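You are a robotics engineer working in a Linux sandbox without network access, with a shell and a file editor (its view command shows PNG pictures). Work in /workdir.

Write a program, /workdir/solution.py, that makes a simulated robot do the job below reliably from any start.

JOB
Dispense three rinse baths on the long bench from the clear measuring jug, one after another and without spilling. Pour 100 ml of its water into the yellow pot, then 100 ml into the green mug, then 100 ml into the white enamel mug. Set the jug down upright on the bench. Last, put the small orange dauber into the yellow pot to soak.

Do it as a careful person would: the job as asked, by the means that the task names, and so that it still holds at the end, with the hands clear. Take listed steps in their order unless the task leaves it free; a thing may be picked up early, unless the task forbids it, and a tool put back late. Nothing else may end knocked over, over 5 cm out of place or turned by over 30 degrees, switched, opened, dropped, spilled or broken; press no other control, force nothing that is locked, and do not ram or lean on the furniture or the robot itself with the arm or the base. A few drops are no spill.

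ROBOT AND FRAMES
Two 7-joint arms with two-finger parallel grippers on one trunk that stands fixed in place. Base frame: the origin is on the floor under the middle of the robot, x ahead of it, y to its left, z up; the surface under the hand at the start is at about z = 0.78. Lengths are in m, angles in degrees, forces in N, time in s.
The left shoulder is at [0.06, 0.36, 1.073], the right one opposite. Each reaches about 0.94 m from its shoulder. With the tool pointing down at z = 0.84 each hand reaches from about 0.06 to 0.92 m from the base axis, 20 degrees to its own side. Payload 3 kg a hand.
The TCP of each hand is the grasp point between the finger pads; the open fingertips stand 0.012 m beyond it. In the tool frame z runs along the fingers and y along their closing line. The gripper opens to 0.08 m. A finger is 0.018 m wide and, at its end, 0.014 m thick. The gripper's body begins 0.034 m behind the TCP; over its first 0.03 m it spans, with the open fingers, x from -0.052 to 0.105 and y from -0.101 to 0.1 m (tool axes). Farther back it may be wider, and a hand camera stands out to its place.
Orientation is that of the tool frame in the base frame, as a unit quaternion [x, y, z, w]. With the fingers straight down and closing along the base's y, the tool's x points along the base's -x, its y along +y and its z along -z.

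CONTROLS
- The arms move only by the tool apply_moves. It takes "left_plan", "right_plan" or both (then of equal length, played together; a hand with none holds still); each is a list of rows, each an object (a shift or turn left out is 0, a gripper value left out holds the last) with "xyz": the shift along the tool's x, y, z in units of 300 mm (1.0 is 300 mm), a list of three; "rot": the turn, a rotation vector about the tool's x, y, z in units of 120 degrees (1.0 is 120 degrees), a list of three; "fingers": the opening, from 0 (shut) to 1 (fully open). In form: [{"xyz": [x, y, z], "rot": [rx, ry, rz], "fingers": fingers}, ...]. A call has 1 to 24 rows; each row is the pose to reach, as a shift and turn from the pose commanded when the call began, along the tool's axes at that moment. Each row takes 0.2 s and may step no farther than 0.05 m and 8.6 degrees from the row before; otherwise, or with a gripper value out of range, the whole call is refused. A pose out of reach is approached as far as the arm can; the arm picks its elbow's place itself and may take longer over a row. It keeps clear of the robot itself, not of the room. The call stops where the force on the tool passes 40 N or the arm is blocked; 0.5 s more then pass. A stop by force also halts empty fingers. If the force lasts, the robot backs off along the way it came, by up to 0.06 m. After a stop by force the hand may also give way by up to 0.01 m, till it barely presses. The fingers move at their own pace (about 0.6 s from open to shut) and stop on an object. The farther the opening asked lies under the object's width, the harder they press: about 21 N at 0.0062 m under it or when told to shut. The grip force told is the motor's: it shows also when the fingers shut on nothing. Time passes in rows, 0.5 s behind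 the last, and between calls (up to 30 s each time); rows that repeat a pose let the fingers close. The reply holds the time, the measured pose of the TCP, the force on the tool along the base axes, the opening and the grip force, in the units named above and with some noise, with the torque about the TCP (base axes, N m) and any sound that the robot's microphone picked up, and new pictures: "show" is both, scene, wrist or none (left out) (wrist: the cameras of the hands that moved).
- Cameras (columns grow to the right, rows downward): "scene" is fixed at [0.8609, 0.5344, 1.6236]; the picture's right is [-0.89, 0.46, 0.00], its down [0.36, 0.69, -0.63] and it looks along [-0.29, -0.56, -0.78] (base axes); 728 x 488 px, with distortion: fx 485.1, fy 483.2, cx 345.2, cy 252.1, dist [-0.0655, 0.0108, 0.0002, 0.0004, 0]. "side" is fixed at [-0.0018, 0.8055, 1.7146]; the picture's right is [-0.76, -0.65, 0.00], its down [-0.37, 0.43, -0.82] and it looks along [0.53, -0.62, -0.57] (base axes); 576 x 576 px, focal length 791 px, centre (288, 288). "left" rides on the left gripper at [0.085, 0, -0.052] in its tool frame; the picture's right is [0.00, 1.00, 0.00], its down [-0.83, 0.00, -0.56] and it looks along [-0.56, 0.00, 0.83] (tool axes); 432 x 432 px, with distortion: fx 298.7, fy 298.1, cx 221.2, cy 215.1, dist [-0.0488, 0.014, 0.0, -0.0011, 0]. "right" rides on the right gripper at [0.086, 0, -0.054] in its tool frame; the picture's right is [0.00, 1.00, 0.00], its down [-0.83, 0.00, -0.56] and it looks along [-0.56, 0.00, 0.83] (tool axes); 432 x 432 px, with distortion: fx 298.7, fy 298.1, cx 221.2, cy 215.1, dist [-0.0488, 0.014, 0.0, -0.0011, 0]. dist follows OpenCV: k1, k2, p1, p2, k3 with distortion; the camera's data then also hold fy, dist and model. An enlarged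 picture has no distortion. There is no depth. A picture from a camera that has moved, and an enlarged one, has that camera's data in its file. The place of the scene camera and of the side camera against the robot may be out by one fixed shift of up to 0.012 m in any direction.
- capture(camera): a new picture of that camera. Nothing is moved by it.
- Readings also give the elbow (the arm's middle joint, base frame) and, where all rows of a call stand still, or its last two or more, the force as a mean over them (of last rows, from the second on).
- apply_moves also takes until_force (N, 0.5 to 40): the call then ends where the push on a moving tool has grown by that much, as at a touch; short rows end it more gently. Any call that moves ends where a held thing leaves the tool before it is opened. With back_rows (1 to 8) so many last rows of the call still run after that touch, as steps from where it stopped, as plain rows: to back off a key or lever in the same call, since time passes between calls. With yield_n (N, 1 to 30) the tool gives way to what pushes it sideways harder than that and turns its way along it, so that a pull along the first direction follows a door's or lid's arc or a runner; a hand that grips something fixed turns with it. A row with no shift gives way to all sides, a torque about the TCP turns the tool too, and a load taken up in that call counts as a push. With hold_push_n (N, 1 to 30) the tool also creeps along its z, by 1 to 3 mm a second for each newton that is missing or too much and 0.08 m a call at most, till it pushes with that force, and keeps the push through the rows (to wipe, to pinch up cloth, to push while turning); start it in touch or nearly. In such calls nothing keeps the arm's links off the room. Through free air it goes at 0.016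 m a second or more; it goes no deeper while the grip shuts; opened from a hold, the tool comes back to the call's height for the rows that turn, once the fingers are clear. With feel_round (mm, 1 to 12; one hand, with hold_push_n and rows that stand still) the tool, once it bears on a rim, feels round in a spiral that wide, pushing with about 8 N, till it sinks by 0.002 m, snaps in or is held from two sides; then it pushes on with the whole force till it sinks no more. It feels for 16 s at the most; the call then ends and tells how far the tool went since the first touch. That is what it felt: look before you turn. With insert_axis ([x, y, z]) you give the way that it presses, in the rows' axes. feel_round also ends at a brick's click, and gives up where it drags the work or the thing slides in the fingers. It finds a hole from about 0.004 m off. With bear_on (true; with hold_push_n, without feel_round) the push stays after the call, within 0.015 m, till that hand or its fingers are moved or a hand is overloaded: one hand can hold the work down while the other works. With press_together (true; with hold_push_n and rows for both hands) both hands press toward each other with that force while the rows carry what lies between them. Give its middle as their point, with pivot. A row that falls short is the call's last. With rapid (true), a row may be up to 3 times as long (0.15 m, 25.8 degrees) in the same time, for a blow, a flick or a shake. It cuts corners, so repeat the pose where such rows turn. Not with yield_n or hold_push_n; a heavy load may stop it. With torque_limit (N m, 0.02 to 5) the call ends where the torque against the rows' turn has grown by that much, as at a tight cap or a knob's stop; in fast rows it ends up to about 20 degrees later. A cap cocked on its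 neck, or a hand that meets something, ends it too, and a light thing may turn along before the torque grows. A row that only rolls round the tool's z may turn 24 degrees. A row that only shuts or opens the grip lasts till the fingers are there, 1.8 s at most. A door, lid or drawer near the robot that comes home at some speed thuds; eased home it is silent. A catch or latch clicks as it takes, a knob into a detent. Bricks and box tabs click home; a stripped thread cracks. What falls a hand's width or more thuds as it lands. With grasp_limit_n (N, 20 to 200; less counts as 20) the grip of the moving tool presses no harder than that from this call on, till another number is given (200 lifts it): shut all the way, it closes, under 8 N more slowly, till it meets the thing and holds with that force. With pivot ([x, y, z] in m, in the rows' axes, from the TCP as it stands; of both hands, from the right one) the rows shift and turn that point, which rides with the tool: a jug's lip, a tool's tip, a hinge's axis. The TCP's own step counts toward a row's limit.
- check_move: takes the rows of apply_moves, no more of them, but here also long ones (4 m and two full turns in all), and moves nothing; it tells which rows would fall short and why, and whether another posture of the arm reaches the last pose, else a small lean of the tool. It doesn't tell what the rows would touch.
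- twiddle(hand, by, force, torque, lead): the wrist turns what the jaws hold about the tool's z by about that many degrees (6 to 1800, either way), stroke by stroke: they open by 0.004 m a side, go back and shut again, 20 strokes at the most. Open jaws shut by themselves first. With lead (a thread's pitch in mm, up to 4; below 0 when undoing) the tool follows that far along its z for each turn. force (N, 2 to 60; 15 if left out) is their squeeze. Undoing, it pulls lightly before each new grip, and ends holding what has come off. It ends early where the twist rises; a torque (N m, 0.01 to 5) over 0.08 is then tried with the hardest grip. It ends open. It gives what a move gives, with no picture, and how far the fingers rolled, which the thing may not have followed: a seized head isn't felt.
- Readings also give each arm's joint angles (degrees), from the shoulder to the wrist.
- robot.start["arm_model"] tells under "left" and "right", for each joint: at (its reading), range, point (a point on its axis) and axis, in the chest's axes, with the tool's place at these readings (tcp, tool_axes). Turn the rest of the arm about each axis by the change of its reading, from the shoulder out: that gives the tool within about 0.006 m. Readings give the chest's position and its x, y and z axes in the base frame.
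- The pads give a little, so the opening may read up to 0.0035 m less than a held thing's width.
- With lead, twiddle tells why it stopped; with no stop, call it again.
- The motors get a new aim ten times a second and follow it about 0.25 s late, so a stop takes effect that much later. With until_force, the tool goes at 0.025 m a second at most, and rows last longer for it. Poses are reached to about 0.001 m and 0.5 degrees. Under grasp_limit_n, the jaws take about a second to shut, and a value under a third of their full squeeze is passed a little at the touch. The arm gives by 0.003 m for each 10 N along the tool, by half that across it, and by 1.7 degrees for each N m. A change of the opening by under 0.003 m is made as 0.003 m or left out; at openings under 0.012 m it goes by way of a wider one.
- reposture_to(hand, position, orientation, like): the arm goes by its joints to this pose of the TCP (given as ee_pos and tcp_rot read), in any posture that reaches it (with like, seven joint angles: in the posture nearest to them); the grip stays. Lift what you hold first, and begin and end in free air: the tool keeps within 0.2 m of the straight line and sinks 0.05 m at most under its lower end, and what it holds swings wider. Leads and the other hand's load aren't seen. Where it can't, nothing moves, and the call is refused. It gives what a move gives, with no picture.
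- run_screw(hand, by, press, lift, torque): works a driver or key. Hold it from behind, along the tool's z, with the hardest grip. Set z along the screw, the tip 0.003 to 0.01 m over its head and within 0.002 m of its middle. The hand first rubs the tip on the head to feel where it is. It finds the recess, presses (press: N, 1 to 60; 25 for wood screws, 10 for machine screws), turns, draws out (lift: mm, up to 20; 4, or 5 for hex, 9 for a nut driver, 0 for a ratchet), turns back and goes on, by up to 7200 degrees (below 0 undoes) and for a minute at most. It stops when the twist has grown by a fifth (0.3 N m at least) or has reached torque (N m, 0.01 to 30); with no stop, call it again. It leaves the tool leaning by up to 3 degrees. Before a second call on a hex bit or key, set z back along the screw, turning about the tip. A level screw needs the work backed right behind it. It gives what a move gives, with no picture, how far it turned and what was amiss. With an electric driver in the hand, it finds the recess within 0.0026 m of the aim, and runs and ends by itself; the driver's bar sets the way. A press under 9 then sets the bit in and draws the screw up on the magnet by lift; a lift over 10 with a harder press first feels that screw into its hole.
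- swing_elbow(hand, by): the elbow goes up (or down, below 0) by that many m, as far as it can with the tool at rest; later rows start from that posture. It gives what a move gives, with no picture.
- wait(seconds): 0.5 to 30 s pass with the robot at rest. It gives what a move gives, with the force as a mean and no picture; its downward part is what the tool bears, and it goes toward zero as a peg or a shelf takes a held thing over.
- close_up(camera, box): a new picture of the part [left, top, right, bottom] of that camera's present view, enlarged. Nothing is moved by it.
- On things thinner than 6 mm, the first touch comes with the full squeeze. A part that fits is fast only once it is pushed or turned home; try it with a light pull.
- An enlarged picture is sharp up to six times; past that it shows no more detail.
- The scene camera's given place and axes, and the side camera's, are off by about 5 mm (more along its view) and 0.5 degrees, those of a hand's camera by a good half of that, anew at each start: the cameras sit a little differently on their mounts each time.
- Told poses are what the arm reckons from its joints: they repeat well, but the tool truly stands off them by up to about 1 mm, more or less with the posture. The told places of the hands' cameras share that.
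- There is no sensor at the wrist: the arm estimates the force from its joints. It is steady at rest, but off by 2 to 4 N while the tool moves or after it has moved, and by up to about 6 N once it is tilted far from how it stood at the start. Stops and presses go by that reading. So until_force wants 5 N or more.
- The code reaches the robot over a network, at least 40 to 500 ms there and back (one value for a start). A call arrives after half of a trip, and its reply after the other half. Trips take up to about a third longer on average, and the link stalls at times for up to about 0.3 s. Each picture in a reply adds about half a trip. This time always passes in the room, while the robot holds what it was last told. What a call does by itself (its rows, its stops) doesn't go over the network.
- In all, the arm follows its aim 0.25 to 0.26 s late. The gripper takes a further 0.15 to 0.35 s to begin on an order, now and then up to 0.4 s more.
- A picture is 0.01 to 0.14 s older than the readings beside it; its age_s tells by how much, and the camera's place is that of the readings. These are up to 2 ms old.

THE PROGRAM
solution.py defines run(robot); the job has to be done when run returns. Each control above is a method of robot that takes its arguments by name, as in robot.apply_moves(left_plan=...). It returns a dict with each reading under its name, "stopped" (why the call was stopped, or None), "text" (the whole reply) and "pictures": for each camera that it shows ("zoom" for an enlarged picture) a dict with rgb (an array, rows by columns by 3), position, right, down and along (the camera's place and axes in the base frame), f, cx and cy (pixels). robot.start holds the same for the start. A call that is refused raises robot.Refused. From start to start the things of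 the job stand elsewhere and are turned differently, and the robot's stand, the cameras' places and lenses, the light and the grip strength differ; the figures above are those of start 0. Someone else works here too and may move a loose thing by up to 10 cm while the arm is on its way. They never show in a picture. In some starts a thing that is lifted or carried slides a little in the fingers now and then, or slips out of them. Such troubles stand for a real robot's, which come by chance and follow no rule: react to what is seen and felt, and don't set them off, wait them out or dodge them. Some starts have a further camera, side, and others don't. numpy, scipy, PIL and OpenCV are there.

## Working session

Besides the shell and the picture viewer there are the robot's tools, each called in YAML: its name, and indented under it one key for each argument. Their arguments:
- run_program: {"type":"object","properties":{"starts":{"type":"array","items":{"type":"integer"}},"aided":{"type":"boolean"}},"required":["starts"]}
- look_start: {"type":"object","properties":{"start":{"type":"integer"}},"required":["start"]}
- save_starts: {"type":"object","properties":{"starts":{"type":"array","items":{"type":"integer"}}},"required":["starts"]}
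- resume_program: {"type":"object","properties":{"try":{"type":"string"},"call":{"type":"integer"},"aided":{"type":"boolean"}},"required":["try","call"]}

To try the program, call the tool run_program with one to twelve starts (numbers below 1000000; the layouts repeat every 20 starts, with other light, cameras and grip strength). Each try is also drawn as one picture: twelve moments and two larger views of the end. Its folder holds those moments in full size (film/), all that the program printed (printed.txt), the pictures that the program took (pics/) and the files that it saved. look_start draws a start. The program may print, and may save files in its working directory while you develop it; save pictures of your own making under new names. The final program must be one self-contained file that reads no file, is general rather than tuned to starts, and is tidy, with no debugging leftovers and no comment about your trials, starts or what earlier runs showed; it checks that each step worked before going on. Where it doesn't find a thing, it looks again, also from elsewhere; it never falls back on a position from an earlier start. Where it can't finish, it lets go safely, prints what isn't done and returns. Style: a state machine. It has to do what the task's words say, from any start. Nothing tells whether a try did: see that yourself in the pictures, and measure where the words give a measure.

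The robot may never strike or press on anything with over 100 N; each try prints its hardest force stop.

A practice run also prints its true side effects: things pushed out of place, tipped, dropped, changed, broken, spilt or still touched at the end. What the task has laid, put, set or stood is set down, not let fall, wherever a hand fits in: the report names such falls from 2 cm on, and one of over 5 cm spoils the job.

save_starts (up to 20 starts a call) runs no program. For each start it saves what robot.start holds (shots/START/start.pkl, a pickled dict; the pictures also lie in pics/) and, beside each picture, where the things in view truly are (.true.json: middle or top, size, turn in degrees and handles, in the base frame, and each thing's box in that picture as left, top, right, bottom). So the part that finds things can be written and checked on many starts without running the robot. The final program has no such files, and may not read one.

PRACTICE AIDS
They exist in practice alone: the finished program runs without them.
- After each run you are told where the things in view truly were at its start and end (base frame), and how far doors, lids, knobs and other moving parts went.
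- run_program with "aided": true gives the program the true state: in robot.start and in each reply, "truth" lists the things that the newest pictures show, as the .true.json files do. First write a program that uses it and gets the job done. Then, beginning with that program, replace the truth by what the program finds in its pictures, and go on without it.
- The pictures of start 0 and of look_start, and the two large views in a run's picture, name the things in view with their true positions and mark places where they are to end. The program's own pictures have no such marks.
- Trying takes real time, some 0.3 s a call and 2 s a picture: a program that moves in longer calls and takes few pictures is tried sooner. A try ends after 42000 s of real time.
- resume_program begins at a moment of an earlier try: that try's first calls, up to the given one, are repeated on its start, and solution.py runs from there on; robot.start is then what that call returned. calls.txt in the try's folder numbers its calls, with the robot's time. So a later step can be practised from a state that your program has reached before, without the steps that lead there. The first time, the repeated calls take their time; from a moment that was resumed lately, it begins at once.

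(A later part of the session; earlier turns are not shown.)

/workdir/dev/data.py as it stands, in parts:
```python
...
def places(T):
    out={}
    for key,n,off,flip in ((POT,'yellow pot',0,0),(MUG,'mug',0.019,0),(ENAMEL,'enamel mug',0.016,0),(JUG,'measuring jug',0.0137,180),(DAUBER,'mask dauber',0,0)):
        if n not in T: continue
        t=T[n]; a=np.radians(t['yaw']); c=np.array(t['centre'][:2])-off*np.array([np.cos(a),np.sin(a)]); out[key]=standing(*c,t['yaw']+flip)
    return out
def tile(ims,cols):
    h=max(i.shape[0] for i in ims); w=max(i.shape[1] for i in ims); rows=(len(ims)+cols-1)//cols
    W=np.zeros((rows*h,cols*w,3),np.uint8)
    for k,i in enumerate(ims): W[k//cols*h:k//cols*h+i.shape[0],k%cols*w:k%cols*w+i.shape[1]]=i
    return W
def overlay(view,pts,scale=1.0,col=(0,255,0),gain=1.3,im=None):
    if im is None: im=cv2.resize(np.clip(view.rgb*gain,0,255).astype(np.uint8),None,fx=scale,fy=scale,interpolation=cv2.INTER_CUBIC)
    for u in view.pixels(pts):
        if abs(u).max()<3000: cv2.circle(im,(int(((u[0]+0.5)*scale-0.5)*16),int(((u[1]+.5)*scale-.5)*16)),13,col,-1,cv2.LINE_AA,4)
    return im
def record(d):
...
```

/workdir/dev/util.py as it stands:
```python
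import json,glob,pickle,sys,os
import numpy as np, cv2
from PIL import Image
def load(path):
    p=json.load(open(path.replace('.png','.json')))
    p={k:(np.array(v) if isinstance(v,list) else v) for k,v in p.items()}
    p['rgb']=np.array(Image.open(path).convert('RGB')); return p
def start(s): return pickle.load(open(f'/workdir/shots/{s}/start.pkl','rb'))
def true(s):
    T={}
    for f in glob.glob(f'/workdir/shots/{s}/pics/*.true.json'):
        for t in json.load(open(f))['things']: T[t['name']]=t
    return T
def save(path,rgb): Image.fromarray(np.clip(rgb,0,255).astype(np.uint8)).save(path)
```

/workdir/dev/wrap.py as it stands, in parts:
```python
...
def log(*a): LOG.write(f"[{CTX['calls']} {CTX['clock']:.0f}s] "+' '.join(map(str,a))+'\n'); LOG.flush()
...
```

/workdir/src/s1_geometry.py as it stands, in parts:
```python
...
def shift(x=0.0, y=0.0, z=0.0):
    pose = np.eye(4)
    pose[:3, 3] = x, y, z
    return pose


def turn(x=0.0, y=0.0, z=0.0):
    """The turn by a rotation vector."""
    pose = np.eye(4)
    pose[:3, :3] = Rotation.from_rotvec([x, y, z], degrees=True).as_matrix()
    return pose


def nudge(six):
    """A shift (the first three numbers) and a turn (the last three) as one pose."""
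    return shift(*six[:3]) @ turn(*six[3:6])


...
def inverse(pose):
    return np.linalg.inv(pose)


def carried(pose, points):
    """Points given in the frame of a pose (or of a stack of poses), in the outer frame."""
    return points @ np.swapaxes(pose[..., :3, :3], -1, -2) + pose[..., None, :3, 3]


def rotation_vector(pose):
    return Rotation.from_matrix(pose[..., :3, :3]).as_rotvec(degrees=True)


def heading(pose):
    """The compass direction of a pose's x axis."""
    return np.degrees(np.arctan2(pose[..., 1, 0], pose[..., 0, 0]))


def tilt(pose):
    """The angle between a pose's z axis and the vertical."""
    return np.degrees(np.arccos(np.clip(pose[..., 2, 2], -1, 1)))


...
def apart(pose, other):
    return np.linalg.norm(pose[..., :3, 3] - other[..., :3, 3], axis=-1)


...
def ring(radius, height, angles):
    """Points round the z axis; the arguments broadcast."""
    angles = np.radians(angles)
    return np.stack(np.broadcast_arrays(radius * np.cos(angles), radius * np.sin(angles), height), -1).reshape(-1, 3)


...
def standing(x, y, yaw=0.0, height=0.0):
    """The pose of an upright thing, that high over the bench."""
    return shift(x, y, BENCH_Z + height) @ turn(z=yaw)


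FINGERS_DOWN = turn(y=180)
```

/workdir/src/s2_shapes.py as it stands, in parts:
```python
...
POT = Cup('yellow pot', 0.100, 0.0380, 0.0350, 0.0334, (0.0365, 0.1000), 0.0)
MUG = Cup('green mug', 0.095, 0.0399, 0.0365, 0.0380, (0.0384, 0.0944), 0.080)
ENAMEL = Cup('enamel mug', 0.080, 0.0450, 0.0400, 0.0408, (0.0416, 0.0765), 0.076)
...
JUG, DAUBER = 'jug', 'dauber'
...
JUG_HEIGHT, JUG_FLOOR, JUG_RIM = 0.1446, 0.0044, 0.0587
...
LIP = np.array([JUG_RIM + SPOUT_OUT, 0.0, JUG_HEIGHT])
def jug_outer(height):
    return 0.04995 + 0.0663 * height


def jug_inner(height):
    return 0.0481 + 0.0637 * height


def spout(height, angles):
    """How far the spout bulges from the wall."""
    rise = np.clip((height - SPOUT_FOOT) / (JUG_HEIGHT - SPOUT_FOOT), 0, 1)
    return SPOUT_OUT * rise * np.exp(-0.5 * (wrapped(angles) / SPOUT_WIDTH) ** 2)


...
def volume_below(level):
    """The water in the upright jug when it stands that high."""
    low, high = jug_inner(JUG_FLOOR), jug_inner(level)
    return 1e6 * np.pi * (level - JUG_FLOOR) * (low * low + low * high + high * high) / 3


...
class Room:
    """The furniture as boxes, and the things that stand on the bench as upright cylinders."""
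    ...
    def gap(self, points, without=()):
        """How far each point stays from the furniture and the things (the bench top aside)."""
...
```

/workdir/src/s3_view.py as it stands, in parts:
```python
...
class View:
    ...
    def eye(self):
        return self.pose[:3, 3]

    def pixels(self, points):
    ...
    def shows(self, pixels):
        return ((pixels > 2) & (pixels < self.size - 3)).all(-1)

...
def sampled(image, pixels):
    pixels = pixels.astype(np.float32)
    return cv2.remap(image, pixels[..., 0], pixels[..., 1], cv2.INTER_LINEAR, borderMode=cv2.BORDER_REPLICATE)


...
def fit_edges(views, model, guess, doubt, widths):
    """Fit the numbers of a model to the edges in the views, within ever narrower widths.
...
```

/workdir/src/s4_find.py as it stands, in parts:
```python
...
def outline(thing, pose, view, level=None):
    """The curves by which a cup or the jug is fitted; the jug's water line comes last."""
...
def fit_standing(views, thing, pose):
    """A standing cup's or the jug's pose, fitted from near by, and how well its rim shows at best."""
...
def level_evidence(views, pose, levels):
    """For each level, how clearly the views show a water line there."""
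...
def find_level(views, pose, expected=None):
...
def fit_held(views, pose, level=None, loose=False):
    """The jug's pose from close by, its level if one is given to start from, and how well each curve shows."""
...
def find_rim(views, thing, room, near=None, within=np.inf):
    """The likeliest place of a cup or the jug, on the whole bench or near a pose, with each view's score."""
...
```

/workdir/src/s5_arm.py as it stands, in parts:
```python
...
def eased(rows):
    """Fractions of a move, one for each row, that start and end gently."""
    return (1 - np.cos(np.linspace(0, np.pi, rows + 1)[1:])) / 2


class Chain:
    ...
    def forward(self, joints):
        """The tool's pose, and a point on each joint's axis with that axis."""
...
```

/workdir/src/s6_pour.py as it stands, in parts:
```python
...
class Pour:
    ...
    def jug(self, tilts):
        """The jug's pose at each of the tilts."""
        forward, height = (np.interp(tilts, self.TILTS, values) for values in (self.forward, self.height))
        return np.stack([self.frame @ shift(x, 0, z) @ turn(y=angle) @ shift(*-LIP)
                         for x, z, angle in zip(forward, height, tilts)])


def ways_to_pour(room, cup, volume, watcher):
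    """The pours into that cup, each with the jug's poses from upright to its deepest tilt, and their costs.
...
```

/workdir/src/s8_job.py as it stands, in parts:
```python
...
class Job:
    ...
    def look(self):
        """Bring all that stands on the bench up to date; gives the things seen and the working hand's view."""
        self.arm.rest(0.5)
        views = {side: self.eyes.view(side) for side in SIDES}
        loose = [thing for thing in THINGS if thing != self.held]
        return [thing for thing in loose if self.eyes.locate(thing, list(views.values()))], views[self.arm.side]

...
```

View /workdir/dev/m.png

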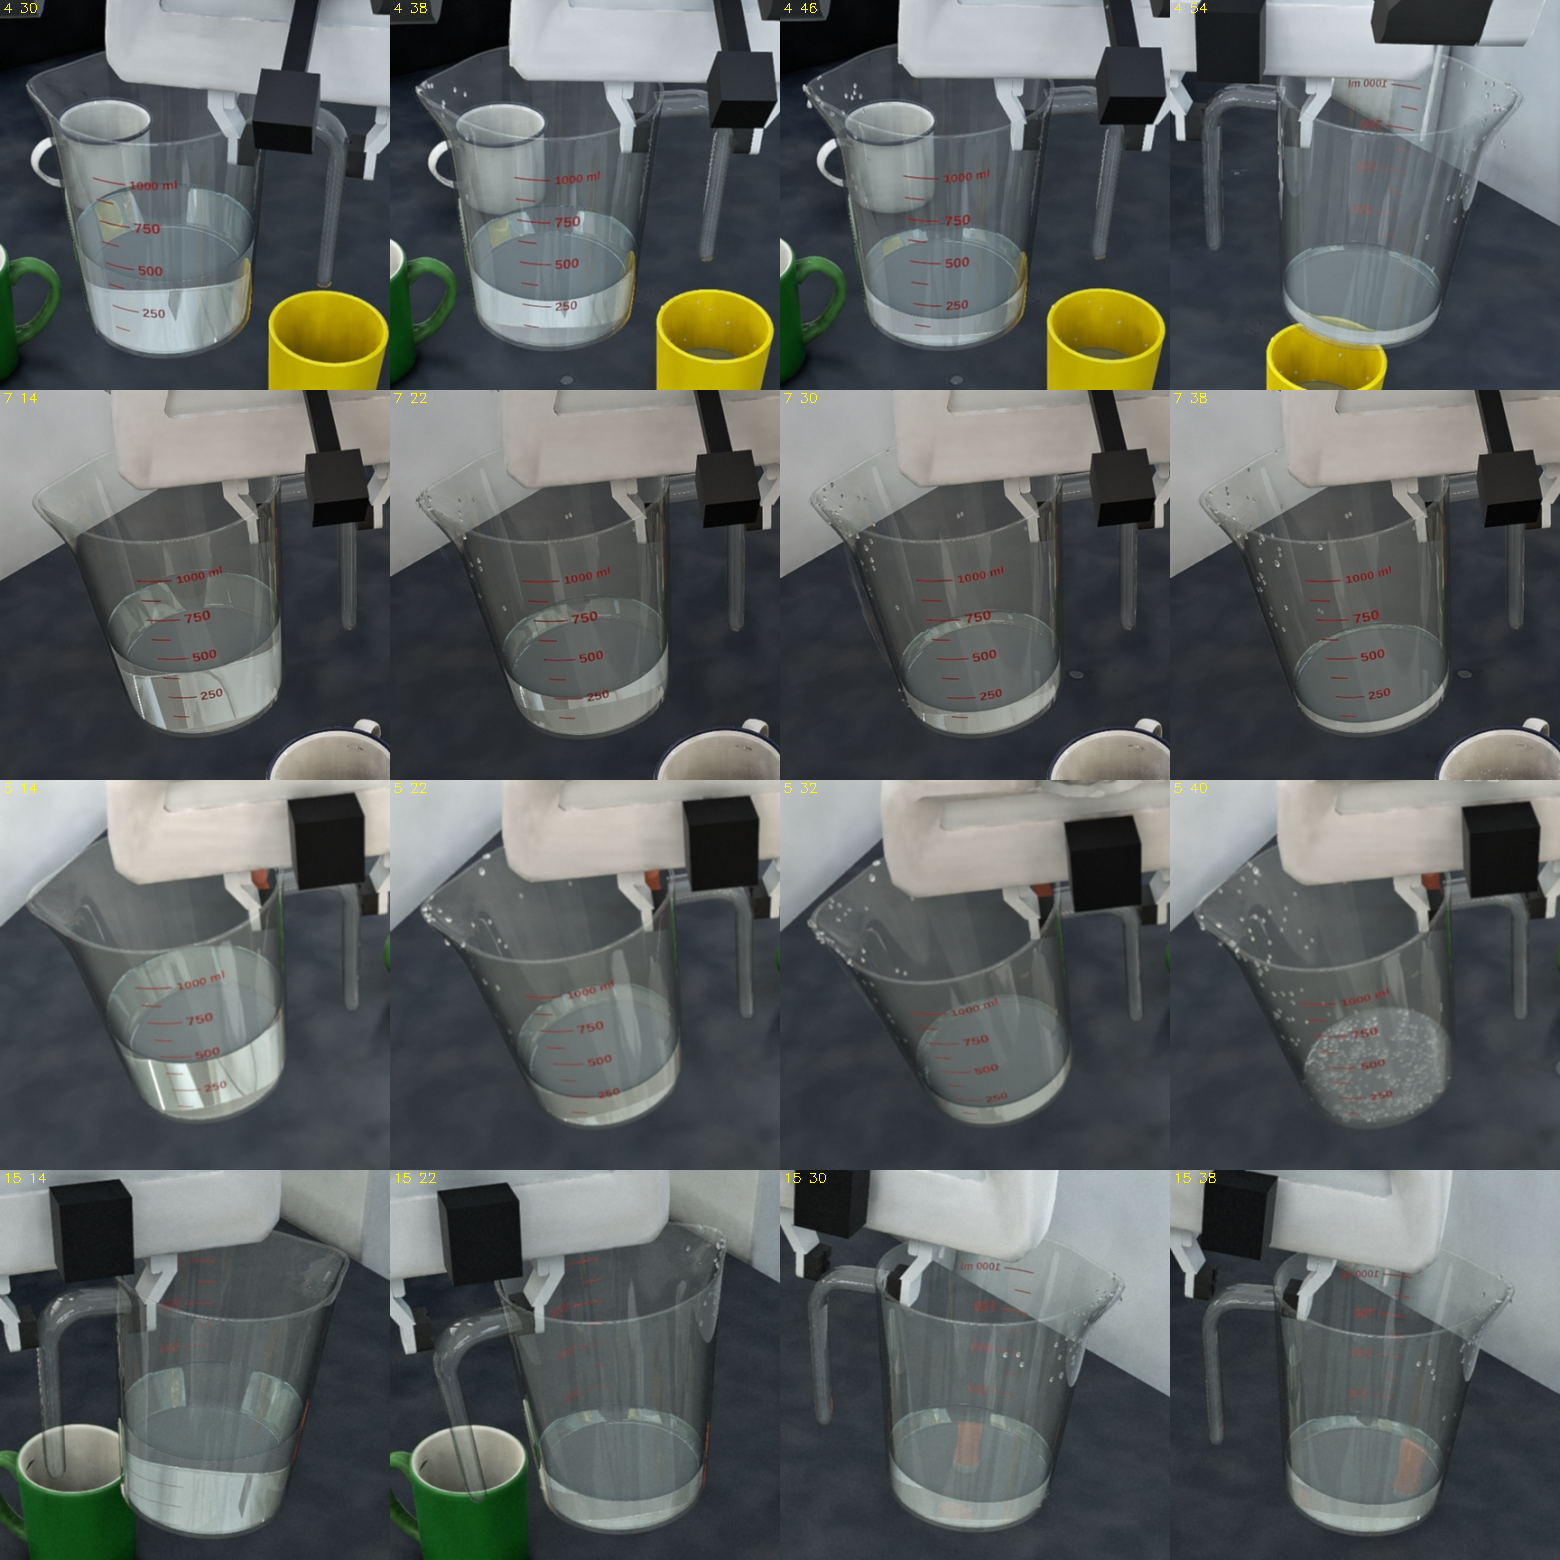

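```bash
cd /workdir/dev; cat > t_side.py <<'E'
from data import *
from s4_find import *
np.set_printoptions(suppress=True,linewidth=200,precision=2)
NOM=[shift(-0.078, 0, 0.117) @ turn(z=flip) @ FINGERS_DOWN for flip in (90, -90)]
def gauges(run):
    P,pours=record(run); out=[]
    for k,r in enumerate(P):
        if r['state']=='gauge' and r['call']=='close_up' and r['cam']!=r['side']:
            r['nom']=r['tool']@inverse(min(NOM,key=lambda g:abs(g-r['grip']).sum())); r['hand']=[P[k-3],P[k-2]]; out.append(r)
    return out,pours
if __name__=='__main__':
    ims=[]
    for s,k,vol in ((7,0,393),(4,1,271)):
        r=gauges(f'../runs/017_start{s}')[0][k]; v=r['view']()
        pose,_,_=fit_held([v],r['nom'],loose=True)
        pose,lv,sup=fit_held([v],pose,find_level([v],pose),loose=True); print(volume_below(lv),sup)
        sc=780/v.size[0]; t=cv2.resize(v.rgb,None,fx=sc,fy=sc,interpolation=cv2.INTER_CUBIC).astype(np.float32); t=np.clip((t-25)*1.9,0,255).astype(np.uint8)
        ims.append(overlay(v,np.vstack([c for c,_ in outline(JUG,pose,v,lv)]),sc,im=t)[::-1,::-1])
    save('m.png',tile(ims,2))
E
python3 t_side.py
```

```text
394.58663936715396 [0.4  0.96 0.21 0.69 0.78 0.3  0.14 0.5  0.61]
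272.714811489978 [0.6  0.77 0.41 0.27 0.5  0.86 0.69 0.69 0.67]
```

View /workdir/dev/m.png

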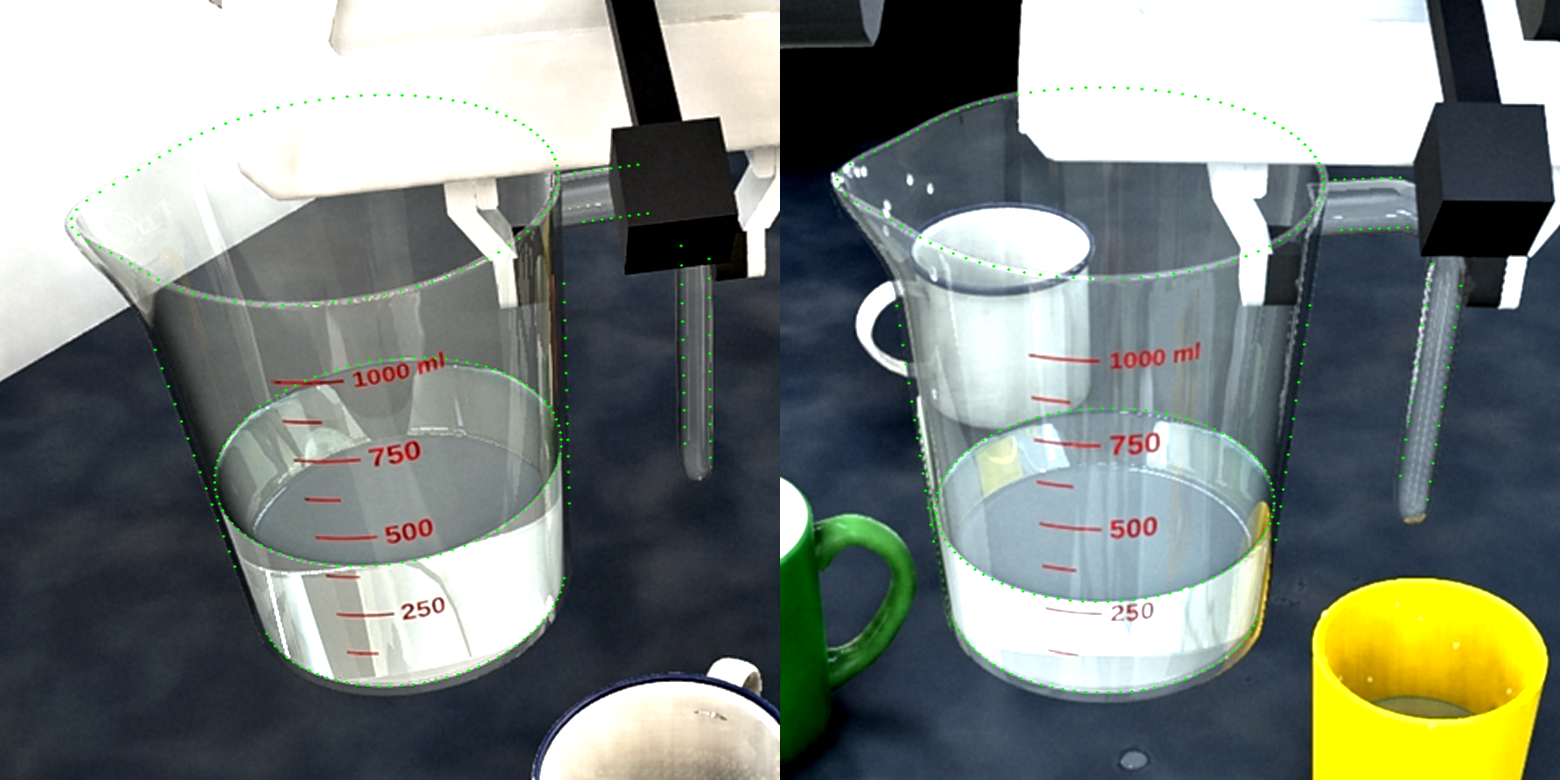

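```bash
cd /workdir/dev; cat > t_side2.py <<'E'
from t_side import *
import time
PIV=shift(-0.075,0,0.117)
def fit(view,pose,level=None,widths=(0.003,0.002,0.0015,0.001,0.0007,0.0005),doubt=(0.003,0.003,0.005,3,3,2)):
    placed=lambda n:pose@PIV@nudge(n)@inverse(PIV)
    n,sup=fit_edges([view],lambda n,v:outline(JUG,placed(n),v,None if level is None else level+n[6]),np.zeros(7),list(doubt)+[0.002],widths)
    return placed(n),level and level+n[6],sup[0]
def gauge_side(v,nom):
    C=[fit(v,nom@PIV@nudge([0,0,-dz,rx,2,0])@inverse(PIV)) for dz in (0,0.008,0.016) for rx in (0,-7,7)]
    C=[fit(v,p,find_level([v],p,0.04 if 0 else None) if 0 else lev(v,p),widths=(0.001,0.0007,0.0005,0.0004,0.0004)) for p,_,s in sorted(C,key=lambda c:-c[2].mean())[:4]]
    return max(C,key=lambda c:c[2].mean()+0.2*c[2][-1])
def lev(v,p):
    L=np.arange(JUG_FLOOR+0.003,0.1,0.0003); return L[level_evidence([v],p,L).argmax()]
if __name__=='__main__':
  for s in map(int,sys.argv[1:]):
    G,pours=gauges(f'../runs/017_start{s}')
    for r in G[:5]:
        t=time.process_time(); v=r['view'](); pose,lv,sup=gauge_side(v,r['nom']); d=inverse(r['nom']@PIV)@pose@PIV
        T=r['truth']['measuring jug']; c=(pose@[-0.0137,0,0.0723,1])[:3]
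        print(s,r['n'],'%.1f'%volume_below(lv),(1000*d[:3,3]).round(1),rotation_vector(d),'tilt %.1f/%d'%(tilt(pose),T['tilt']),'err',(1000*(c-T['centre'])).round(0),'sup %.2f %.2f'%(sup.mean(),sup[-1]),'t%.1f'%(time.process_time()-t))
E
python3 t_side2.py 3 4 5 6 7 8 15 17
```

```text
3 24 447.5 [-1.2 -1.1 -2.4] [-0.28  3.09  0.25] tilt 3.4/3 err [-0. -1. -1.] sup 0.61 0.61 t0.5
3 32 308.8 [-1.2 -1.5 -2.1] [-0.21  3.29  0.09] tilt 1.2/1 err [-0. -1. -1.] sup 0.61 0.67 t0.4
3 40 186.0 [ -1.1   5.5 -13. ] [-0.13  4.11 -5.7 ] tilt 1.0/1 err [-1. -1. -1.] sup 0.63 0.68 t0.5
4 30 488.6 [  1.7  -0.2 -14.5] [-3.44  1.41 -1.95] tilt 3.8/2 err [  1.   7. -12.] sup 0.59 0.47 t0.5
4 38 272.6 [ 1.4  0.8 -2.2] [-0.45  1.31  0.99] tilt 1.1/1 err [-3.  1.  0.] sup 0.61 0.67 t0.5
4 46 161.7 [ 1.3  1.1 -2. ] [-0.41  1.47  0.9 ] tilt 0.5/0 err [-3.  1. -0.] sup 0.65 0.64 t0.5
4 54 79.5 [-2.3 -3.2 -2.1] [-0.54  2.48  1.98] tilt 0.6/1 err [-1. -0. -1.] sup 0.67 0.68 t0.5
4 62 78.5 [-2.5 -3.4 -2.3] [-0.69  2.55  2.07] tilt 0.4/0 err [-1. -0. -1.] sup 0.64 0.68 t0.5
5 14 427.4 [-0.4  0.5  1. ] [-0.15  1.27 -0.03] tilt 1.4/1 err [0. 2. 2.] sup 0.64 0.72 t0.5
5 22 209.9 [ 0.1  2.1 -4. ] [ 0.05  3.52 -2.06] tilt 2.5/2 err [0. 2. 1.] sup 0.71 0.64 t0.5
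5 32 114.7 [-0.2  2.  -5.5] [ 0.29  3.51 -1.9 ] tilt 5.9/6 err [1. 1. 1.] sup 0.73 0.72 t0.5
5 40 45.0 [ 0.   1.1 -9.5] [ 1.79  3.59 -2.74] tilt 2.2/3 err [ 1.  1. -3.] sup 0.64 0.55 t0.5
5 48 43.1 [  0.2   4.4 -11.2] [ 1.58  3.74 -5.41] tilt 2.2/3 err [ 1.  0. -3.] sup 0.62 0.54 t0.5
6 14 388.5 [-1.3  0.2 -0.1] [ 0.16 -0.08 -0.26] tilt 0.1/0 err [ 0. -1.  0.] sup 0.66 0.55 t0.5
6 22 233.2 [-1.3  0.  -0. ] [ 0.44  0.25 -0.33] tilt 0.3/0 err [-0. -0.  1.] sup 0.70 0.73 t0.4
6 30 104.9 [-1.   3.8 -1.8] [ 1.14  2.47 -3.6 ] tilt 2.1/2 err [-0. -1.  1.] sup 0.75 0.66 t0.4
6 38 357.3 [-0.5  7.  -3.8] [ 0.72  3.14 -6.1 ] tilt 2.2/2 err [-0. -0.  1.] sup 0.68 0.27 t0.4
7 14 394.8 [-1.   1.5 -0.8] [ 0.43  0.53 -0.34] tilt 0.7/1 err [-0.  2. -1.] sup 0.51 0.61 t0.4
7 22 236.9 [-0.7  1.6 -0.9] [ 0.53  0.69 -0.36] tilt 0.3/0 err [-0.  2. -1.] sup 0.53 0.63 t0.4
7 30 139.2 [-1.   1.4 -1.3] [ 0.57  0.74 -0.22] tilt 0.2/0 err [-0.  2. -1.] sup 0.55 0.67 t0.4
7 38 63.5 [-1.1  1.3 -1.1] [ 0.58  0.81 -0.2 ] tilt 0.1/0 err [-0.  2. -1.] sup 0.55 0.67 t0.4
7 46 60.2 [-0.8  1.4 -1.1] [ 0.65  0.95 -0.25] tilt 0.2/0 err [-1.  2. -2.] sup 0.56 0.66 t0.4
8 24 437.9 [-1.6 -6.6 -4.2] [4.87 1.57 0.98] tilt 5.1/2 err [-2.  1. -2.] sup 0.57 0.53 t0.4
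8 32 290.4 [-0.6  2.6 -2.5] [ 0.14  2.72 -2.09] tilt 1.1/1 err [ 0.  1. -1.] sup 0.60 0.74 t0.4
8 46 292.4 [-0.   2.7 -6. ] [-5.58  1.01 -0.41] tilt 5.6/2 err [ 1.  3. -6.] sup 0.56 0.56 t0.4
8 54 176.3 [-1.3 10.6 -1. ] [-2.92  1.29 -4.46] tilt 2.0/1 err [-3. -2. -1.] sup 0.66 0.69 t0.4
8 62 83.0 [-0.9 10.  -1.4] [-3.6   1.23 -4.3 ] tilt 2.6/0 err [-2. -1. -1.] sup 0.63 0.60 t0.4
15 14 426.5 [-2.5 -7.4 -5.6] [0.35 3.8  5.85] tilt 4.1/4 err [-2. -0.  2.] sup 0.62 0.57 t0.4
15 22 175.8 [-1.5  2.  -7.2] [-6.79 -1.1   1.05] tilt 7.3/5 err [-2. -0.  7.] sup 0.39 0.50 t0.5
15 30 157.3 [ -0.6   3.4 -21.9] [6.82 0.17 0.43] tilt 7.8/5 err [ 9.  7. -9.] sup 0.35 0.45 t0.5
15 38 139.9 [ -0.3   1.4 -21.7] [ 7.05 -1.03  1.7 ] tilt 9.5/2 err [ 7.  8. -7.] sup 0.34 0.39 t0.5
15 46 783.8 [-1.2  0.6 -7.3] [-0.89  0.71  3.91] tilt 4.8/2 err [1. 6. 4.] sup 0.32 0.28 t0.5
17 14 382.5 [-0.9  3.1 -7.4] [ 0.    4.3  -3.65] tilt 4.3/4 err [-1. -1. -1.] sup 0.64 0.54 t0.5
17 66 366.3 [0.  0.1 0.9] [ 0.47  3.2  -0.73] tilt 3.3/3 err [1. 2. 2.] sup 0.58 0.66 t0.5
17 74 48.6 [ 0.5 -0.   0.4] [ 0.13  3.21 -0.57] tilt 1.2/1 err [1. 1. 2.] sup 0.57 0.61 t0.5
17 82 -0.6 [ 0.8 -3.2 -1.9] [-1.84  3.97  4.62] tilt 1.7/1 err [-0.  2.  6.] sup 0.53 0.58 t0.5
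17 90 58.2 [  0.4  -7.7 -19.9] [ 2.99  3.91 -3.41] tilt 4.1/1 err [  7.  -3. -12.] sup 0.45 0.47 t0.5
```

```bash
cd /workdir/dev; cat > t_weir.py <<'E'
from t_side2 import *
from scipy.optimize import least_squares
D=[]
for s,n in ((3,1),(4,9),(6,1),(7,8),(8,7)):
    _,pours=record(f'../runs/017_start{s}')
    D+=[(s,p['v0'],p['v1'],p['pour']) for p in pours[:n]]
def brim_table(foot,out,lipz):
    T=np.arange(89,5,-0.5); th=np.radians(T)[:,None]; zs=np.linspace(foot,lipz,30); xs=jug_inner(zs)+out*((zs-foot)/(lipz-foot))
    crest=(zs*np.cos(th)-xs*np.sin(th)).max(1,keepdims=True); return T,crest[:,0]
Z=np.linspace(JUG_FLOOR,JUG_HEIGHT,281); RR=jug_inner(Z)
def vol(th,h):
    shore=(Z*np.cos(th)-h[...,None])/np.sin(th); wet=np.arccos(np.clip(shore/RR,-1,1)); return 1e6*(RR**2*(wet-np.sin(wet)*np.cos(wet))).mean(-1)*(JUG_HEIGHT-JUG_FLOOR)
def model(foot,out,h0):
    T,c=brim_table(foot,out,JUG_HEIGHT); V=np.array([vol(np.radians(t),np.array(h+h0)) for t,h in zip(T,c)]); return V,T
def flow(V,T,k,p,v,tilts,lag=0):
    left=v
    for a in np.interp(np.arange(0,len(tilts)-1,0.25),range(len(tilts)),tilts): left-=0.05*k*max(a-np.interp(left,V,T),0)**p
    return v-left
if __name__=='__main__':
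  for free in (['h0','k'],['h0','k','p'],['h0','k','out'],['h0','k','out','foot','p']):
    base=dict(h0=1.0,k=0.5,p=2.0,out=12.9,foot=115.)
    def res(x):
        q={**base,**dict(zip(free,x))}; V,T=model(q['foot']/1e3,q['out']/1e3,q['h0']/1e3); return np.array([flow(V,T,q['k'],q['p'],v0,t)-(v0-v1) for s,v0,v1,t in D])
    r=least_squares(res,[base[f] for f in free],diff_step=1e-3,loss='soft_l1',f_scale=3); print(dict(zip(free,r.x.round(2))),'rms %.1f'%r.fun.std(),r.fun.round(0))
  for s,v0,v1,t in D: print(s,'%.0f %.0f max %.1f'%(v0,v0-v1,t.max()),end=' | ')
E
python3 t_weir.py
```

```text
{'h0': np.float64(1.3), 'k': np.float64(0.85)} rms 4.5 [ 10.  -6.  -1.   1.  -1.   1.   1.   0.  -0.  -2.  -9. -10.   2.  -2.  -4.  -4.  -2.  -3.  -2.   4.  11.   2.  -3.  -0.  -1.  -2.]
{'h0': np.float64(0.01), 'k': np.float64(0.09), 'p': np.float64(3.0)} rms 4.5 [ 10.  -6.  -1.   1.  -1.   1.   1.  -0.   0.  -2. -10. -11.   2.  -2.  -3.  -3.  -2.  -3.  -2.   3.  10.   3.  -2.   0.  -0.  -2.]
{'h0': np.float64(0.64), 'k': np.float64(0.64), 'out': np.float64(14.95)} rms 4.4 [15. -1. -2. -1.  1.  3.  3.  2.  1. -1. -4. -5.  0. -4. -3. -3. -2. -3. -2.  8. 11.  0. -1.  1.  1. -1.]
{'h0': np.float64(-9.42), 'k': np.float64(0.0), 'out': np.float64(16.19), 'foot': np.float64(118.79), 'p': np.float64(7.33)} rms 4.2 [15. -1. -3.  0.  0.  2.  1.  1.  1. -1. -4. -5. -1. -2. -2. -2. -1. -2. -1.  8. 10.  1. -1.  1.  1. -0.]
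3 444 137 max 64.2 | 4 424 153 max 65.1 | 4 271 112 max 71.1 | 4 160 77 max 78.4 | 4 83 3 max 75.2 | 4 80 2 max 75.7 | 4 79 4 max 76.1 | 4 75 3 max 76.2 | 4 72 2 max 76.1 | 4 70 4 max 76.1 | 6 386 155 max 66.8 | 7 393 156 max 66.5 | 7 237 99 max 73.0 | 7 138 76 max 80.6 | 7 62 5 max 77.5 | 7 57 4 max 77.7 | 7 53 3 max 77.7 | 7 50 3 max 77.8 | 7 47 2 max 77.6 | 8 430 144 max 64.8 | 8 287 107 max 70.5 | 8 181 85 max 77.1 | 8 96 3 max 72.9 | 8 93 1 max 73.0 | 8 92 2 max 73.4 | 8 91 3 max 73.5 | 
```

```bash
cd /workdir/dev; python3 - <<'E'
from data import *
from s6_pour import *
np.set_printoptions(suppress=True,linewidth=200,precision=3)
for s in (7,5):
    P,_=record(f'../runs/017_start{s}'); G=[r for r in P if r['state']=='pour']; a,b=G[0],G[2]
    room=Room(a['edge']); room.things=dict(a['things']); grip=a['grip']; J=a['cmd']@inverse(grip)
    pours,jugs,costs=ways_to_pour(room,POT,a['volume'],np.eye(4)); k=np.abs(jugs[:,0]-J).sum((1,2)).argmin(); p=pours[k]
    print(s,'yaw',heading(p.frame),'ahead',p.forward[0]+0.006,'ready',p.ready,'pot',room.things[POT][:2,3],'height',p.height[:22:2])
    hs=np.linspace(0,JUG_HEIGHT,73)[:,None]; an=np.arange(0,360,3); dense=np.vstack([ring(jug_outer(hs)+spout(hs,an),hs,an),ring(np.linspace(0,0.05,10)[:,None],0,an)])
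    T=p.ready*eased(16); Js=p.jug(T)
    print(' tilt',T.round(0)); print(' gap ',(1000*room.gap(carried(Js,dense),(JUG,)).min(1)).round(0)); print(' lip dz',(1000*(carried(Js,LIP[None])[:,0,2]-0.88)).round(0)); print(' step',(1000*np.linalg.norm(np.diff((Js@grip)[:,:3,3],axis=0),axis=1)).round(0))
    print(' measured-cmd at ready',1000*(b['tool']-b['cmd'])[:3,3])
E
```

```text
7 yaw 119.99999999999999 ahead 0.0 ready 43.05438108700001 pot [ 0.567 -0.174] height [0.175 0.169 0.122 0.085 0.07  0.049 0.042 0.029 0.025 0.016 0.015]
 tilt [ 0.  2.  4.  6. 10. 13. 17. 22. 26. 30. 33. 37. 39. 41. 43. 43.]
 gap  [30. 29. 28. 25. 11. 11. 10. 10. 11.  9. 10.  9.  6.  6.  7.  7.]
 lip dz [174. 173. 171. 167. 144. 114.  89.  73.  64.  50.  45.  40.  32.  30.  29.  29.]
 step [ 2.  3.  3. 14. 20. 15.  5.  3.  5.  6.  4.  4.  3.  2.  1.]
 measured-cmd at ready [-0.155 -0.056 -0.109]
5 yaw 45.00000000000001 ahead 0.2 ready 42.27820762664034 pot [ 0.373 -0.152] height [0.175 0.168 0.159 0.151 0.143 0.131 0.111 0.063 0.03  0.016 0.015]
 tilt [ 0.  2.  4.  6.  9. 13. 17. 21. 25. 29. 33. 36. 39. 41. 42. 42.]
 gap  [33. 31. 32. 31. 28. 26. 21. 21. 19. 16. 14. 10.  7.  7.  7.  8.]
 lip dz [174. 173. 170. 167. 163. 157. 152. 149. 141. 133. 124. 110.  83.  70.  63.  61.]
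 step [ 6.  9. 12. 14. 15. 16. 17. 14. 13. 11. 11. 22. 10.  5.  2.]
 measured-cmd at ready [-0.028  0.264 -0.006]
```

```bash
cd /workdir; for s in 7 5; do grep -E "look|TRUTH" runs/017_start$s/log.txt | head -6 | cut -c1-120; done; cat runs/017_start*/log.txt | grep look | python3 -c "
import sys,re,collections,numpy as np
D=collections.defaultdict(list)
for l in sys.stdin:
    for k,q,e in re.findall(r'(yel|gre|ena|jug|dau)(\??):(\d+)',l): D[k].append((q=='?',int(e)))
for k,v in D.items():
    v=np.array(v); print(k,len(v),'unseen %.2f'%v[:,0].mean(),np.percentile(v[:,1],[50,75,90,99]))"; grep -E "look|!!|==" runs/017_start17/log.txt | sed -n 12,24p | cut -c1-120;  grep -E "look|!!" runs/017_start4/log.txt | head -3
```

```text
[22 47s] look r z 1.046 o 0.0799 yel:1 gre:1 ena:1 jug:2 dau:1
[26 51s] look r z 0.952 o 0.0799 yel:9 gre:1 ena:1 jug:2 dau:1
[47 80s] look r z 1.027 o 0.0482 yel:9 gre:1 ena:1 dau?:1
[48 85s] TRUTH-MOVED yellow pot [0.569, -0.182, 0.83] -106.0 -> [0.566, -0.177, 0.83] -106.0 tilt 0 tcp dist [[0.77, 0.7
[51 86s] look r z 0.989 o 0.0482 yel:3 gre:1 ena:1 dau?:1
[67 115s] look r z 1.027 o 0.0482 yel:2 gre:1 ena:1 dau:2
[22 49s] look r z 1.047 o 0.0800 yel:8 gre:2 ena:4 jug:2 dau:1
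[26 52s] look r z 0.952 o 0.0800 yel:8 gre:2 ena:4 jug:2 dau:1
[46 80s] look r z 1.026 o 0.0479 yel:2 gre:2 ena:4 dau:1
[50 86s] look r z 1.020 o 0.0479 yel:2 gre:2 ena:4 dau:1
[52 94s] TRUTH-MOVED yellow pot [0.372, -0.16, 0.83] -143.0 -> [0.376, -0.156, 0.83] -143.0 tilt 0 tcp dist [[0.72, 0.72
[65 113s] look r z 1.025 o 0.0476 yel:8 gre:2 ena:4 dau:1
yel 174 unseen 0.15 [1.   3.   5.   8.27]
gre 174 unseen 0.13 [1. 2. 2. 4.]
ena 174 unseen 0.04 [2. 3. 4. 8.]
jug 61 unseen 0.16 [1. 2. 2. 2.]
dau 168 unseen 0.19 [  1.     2.     3.   101.29]
[77 144s] == take_jug
[81 149s] look r z 1.047 o 0.0800 yel:0 gre:1 ena:1 jug:1 dau:1
[85 153s] look r z 0.952 o 0.0800 yel:0 gre:1 ena:1 jug?:1 dau:1
[85 153s] !! Stopped things have moved near the jug
[85 153s] == recover
[90 161s] == survey
[105 193s] == take_jug
[109 199s] look r z 1.047 o 0.0800 yel:0 gre:1 ena:1 jug:1 dau:1
[113 202s] look r z 0.952 o 0.0800 yel:0 gre:1 ena:1 jug?:1 dau:1
[113 202s] !! Stopped things have moved near the jug
[113 202s] == recover
[118 210s] == survey
[133 243s] == take_jug
[23 51s] look r z 1.049 o 0.0384 yel:3 gre:4 ena:1 jug:1 dau:2
[27 55s] look r z 0.954 o 0.0384 yel:3 gre:4 ena:1 jug?:1 dau:2
[27 55s] !! Stopped things have moved near the jug
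```

```bash
cd /workdir/dev; cat > t_look.py <<'E'
from data import *
from s7_eyes import *
NAMES={POT:('yellow pot',0,0),MUG:('mug',0.019,0),ENAMEL:('enamel mug',0.016,0),JUG:('measuring jug',0.0137,180)}
out=[]
for d in sorted(glob.glob('../runs/01[67]_start*')):
    try: P,_=record(d)
    except AssertionError: continue
    L=[r for r in P if r['call']=='capture' and r['state'] not in('gauge','inspect','survey')][:36]
    for r in L:
        v=r['view'](); T=places(r['truth']); room=Room(r['edge']); room.things=r['things']
        for th in NAMES:
            if th==r['held'] or th not in T or r['truth'][NAMES[th][0]]['tilt']>1 or T[th][2,3]>0.8: continue
            rad,h=(JUG_RIM,JUG_HEIGHT) if th==JUG else th.seam
            share=v.shows(v.pixels(carried(T[th],ring(rad,h,np.arange(0,360,10))))).mean()
            if share<0.2: continue
            x,y,sc=find_rim([v],th,room,T[th],0.012)
            pose,sup=fit_standing([v],th,standing(x,y,heading(T[th])))
            pose2,sup2=fit_standing([v],th,T[th])
            out.append((d[-11:],r['n'],str(th),apart(v.pose,T[th]@shift(z=h)),share,sc[0],sup,1000*apart(pose,T[th]),1000*apart(pose2,T[th]),sup2,1000*np.hypot(x-T[th][0,3],y-T[th][1,3])))
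pickle.dump(out,open('look.pkl','wb'))
E
time python3 t_look.py; python3 - <<'E'
import pickle,numpy as np
O=pickle.load(open('/workdir/dev/look.pkl','rb'))
for th in ('yellow pot','green mug','enamel mug','jug'):
    A=np.array([o[3:] for o in O if o[2]==th])
    for name,m in (('near full',(A[:,0]<0.35)&(A[:,1]>0.9)),('near part',(A[:,0]<0.35)&(A[:,1]<=0.9)),('mid',(A[:,0]>=0.35)&(A[:,0]<0.6)),('far',A[:,0]>=0.6)):
        s=m&(A[:,2]>0.3); 
        if s.sum(): print(th,name,m.sum(),s.sum(),'err',np.percentile(A[s,4],[50,90,100]).round(1),'fromtrue',np.percentile(A[s,5],[50,90,100]).round(1),'grid',np.percentile(A[s,7],[50,90,100]).round(1))
print([(o[0][4:],o[1],o[2][:3],*np.round(o[3:8],2).tolist()) for o in O if o[5]>0.3 and o[7]>6.5][:14])
E
```

```text
yellow pot near full 26 15 err [1.7 2.5 5.2] fromtrue [1.7 2.4 5. ] grid [0.  2.1 4.2]
yellow pot near part 41 15 err [2.7 2.8 2.9] fromtrue [2.7 2.8 2.9] grid [1.5 2.1 3.4]
yellow pot mid 95 64 err [3.1 4.  5.1] fromtrue [3.  3.6 4.7] grid [3.4 3.4 6.7]
yellow pot far 182 146 err [ 3.1  8.1 10.3] fromtrue [2.4 3.5 6.9] grid [ 3.4  7.6 10.6]
green mug near full 29 20 err [1.5 3.9 5. ] fromtrue [1.4 3.1 3.4] grid [1.5 4.2 4.2]
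green mug near part 27 7 err [1.6 2.3 2.5] fromtrue [1.6 2.2 2.5] grid [1.5 3.1 3.4]
green mug mid 78 57 err [2.  2.6 4.4] fromtrue [1.8 2.4 2.7] grid [3.  3.4 4.7]
green mug far 214 186 err [2.2 3.8 5.3] fromtrue [2.  3.3 5.1] grid [2.1 3.4 6.2]
enamel mug near full 23 22 err [2.4 3.3 4.7] fromtrue [2.3 2.9 4.6] grid [2.1 3.4 4.7]
enamel mug near part 26 8 err [2.6 2.9 3.2] fromtrue [2.6 2.9 3.1] grid [3.4 3.4 3.4]
enamel mug mid 141 129 err [1.9 3.  8.5] fromtrue [1.7 2.9 7.5] grid [1.5 3.4 7.6]
enamel mug far 157 137 err [3.4 6.7 8.7] fromtrue [1.9 4.9 7. ] grid [4.7 7.6 9.1]
jug near full 56 56 err [0.9 1.6 2.3] fromtrue [0.9 1.6 2.3] grid [1.5 2.1 3. ]
jug near part 46 39 err [1.2 2.4 2.8] fromtrue [1.2 2.3 2.8] grid [3.  3.4 4.7]
jug mid 2 2 err [1.2 1.2 1.2] fromtrue [1.3 1.3 1.3] grid [3.5 5.  5.4]
jug far 111 75 err [3.  5.5 8.4] fromtrue [2.9 5.4 8.2] grid [ 3.4  9.4 12.4]
[('_start3', 10, 'ena', 0.89, 1.0, 0.8, 0.85, 6.72), ('_start3', 14, 'ena', 0.89, 1.0, 0.8, 0.84, 6.96), ('_start3', 18, 'ena', 0.89, 1.0, 0.78, 0.84, 7.24), ('_start3', 22, 'ena', 0.89, 1.0, 0.78, 0.84, 6.86), ('_start3', 30, 'ena', 0.89, 1.0, 0.8, 0.84, 6.8), ('_start7', 5, 'yel', 0.84, 1.0, 0.64, 0.71, 7.98), ('_start7', 7, 'yel', 0.84, 1.0, 0.65, 0.72, 7.89), ('_start7', 13, 'yel', 0.84, 1.0, 0.65, 0.72, 8.31), ('_start7', 15, 'yel', 0.83, 1.0, 0.62, 0.73, 8.82), ('_start7', 19, 'yel', 0.83, 1.0, 0.63, 0.74, 8.87), ('_start7', 21, 'yel', 0.83, 1.0, 0.54, 0.68, 7.03), ('_start7', 31, 'yel', 0.83, 1.0, 0.64, 0.73, 8.99), ('_start7', 33, 'yel', 0.83, 1.0, 0.65, 0.73, 9.05), ('_start7', 38, 'ena', 0.88, 1.0, 0.47, 0.73, 7.09)]
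real	0m44.290s
user	0m42.553s
sys	0m2.098s
```

```bash
cd /workdir/dev; python3 - <<'E'
from t_side2 import *
from s3_view import sampled
ims=[]
for s,k in ((7,0),(4,1),(5,1),(6,1),(3,0)):
    r=gauges(f'../runs/017_start{s}')[0][k]; v=r['view'](); pose,lv,sup=gauge_side(v,r['nom']); eye=(inverse(pose)@v.pose)[:3,3]
    an=np.arange(50,130,0.25); zs=np.arange(0.01,0.13,0.0002)[:,None]
    pts=ring(jug_outer(zs),zs,an).reshape(len(zs),len(an),3); im=sampled(v.rgb.astype(np.float32),v.pixels(carried(pose,pts)))
    red=np.log(im[...,0]+25)-np.log(im[...,1]+25); prof=red[:,(an>84)&(an<92)].mean(1)
    from scipy.signal import find_peaks
    pk=find_peaks(prof,prominence=0.06)[0]
    print(s,'facing',round(np.degrees(np.arctan2(eye[1],eye[0]))),[(round(1000*zs[i,0],1),*an[np.flatnonzero(red[i,:int((104-50)*4)]>np.median(red[i])+0.5*(prof[i]-np.median(red[i])))[[0,-1]]].round(0).tolist()) for i in pk])
    xs=np.arange(-0.11,-0.08,0.0001); z2=np.arange(0.005,0.065,0.0001)
    h=sampled(v.rgb,v.pixels(carried(pose,np.stack(np.broadcast_arrays(xs,0,z2[:,None]),-1))))
    ims.append(np.hstack([np.clip(im[::-1]*1.5,0,255).astype(np.uint8)[:,::2],np.clip(h[::-1,::2]*2.,0,255).astype(np.uint8)]))
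save('m.png',tile(ims,5))
E
```

```text
7 facing 94 [(np.float64(34.6), 89.0, 102.0), (np.float64(67.2), 69.0, 102.0), (np.float64(94.8), 69.0, 103.0), (np.float64(97.2), 89.0, 102.0), (np.float64(121.0), 68.0, 103.0)]
4 facing 87 [(np.float64(35.0), 88.0, 102.0), (np.float64(67.4), 68.0, 102.0), (np.float64(94.8), 68.0, 102.0), (np.float64(97.4), 88.0, 102.0), (np.float64(121.2), 69.0, 103.0)]
5 facing 99 [(np.float64(35.4), 69.0, 103.0), (np.float64(67.2), 69.0, 103.0), (np.float64(94.4), 69.0, 103.0), (np.float64(121.2), 68.0, 103.0)]
6 facing -90 [(np.float64(35.6), 55.0, 102.0), (np.float64(68.2), 68.0, 102.0), (np.float64(98.2), 88.0, 102.0)]
3 facing -80 [(np.float64(54.0), 63.0, 102.0), (np.float64(68.4), 68.0, 101.0), (np.float64(98.6), 88.0, 101.0)]
```

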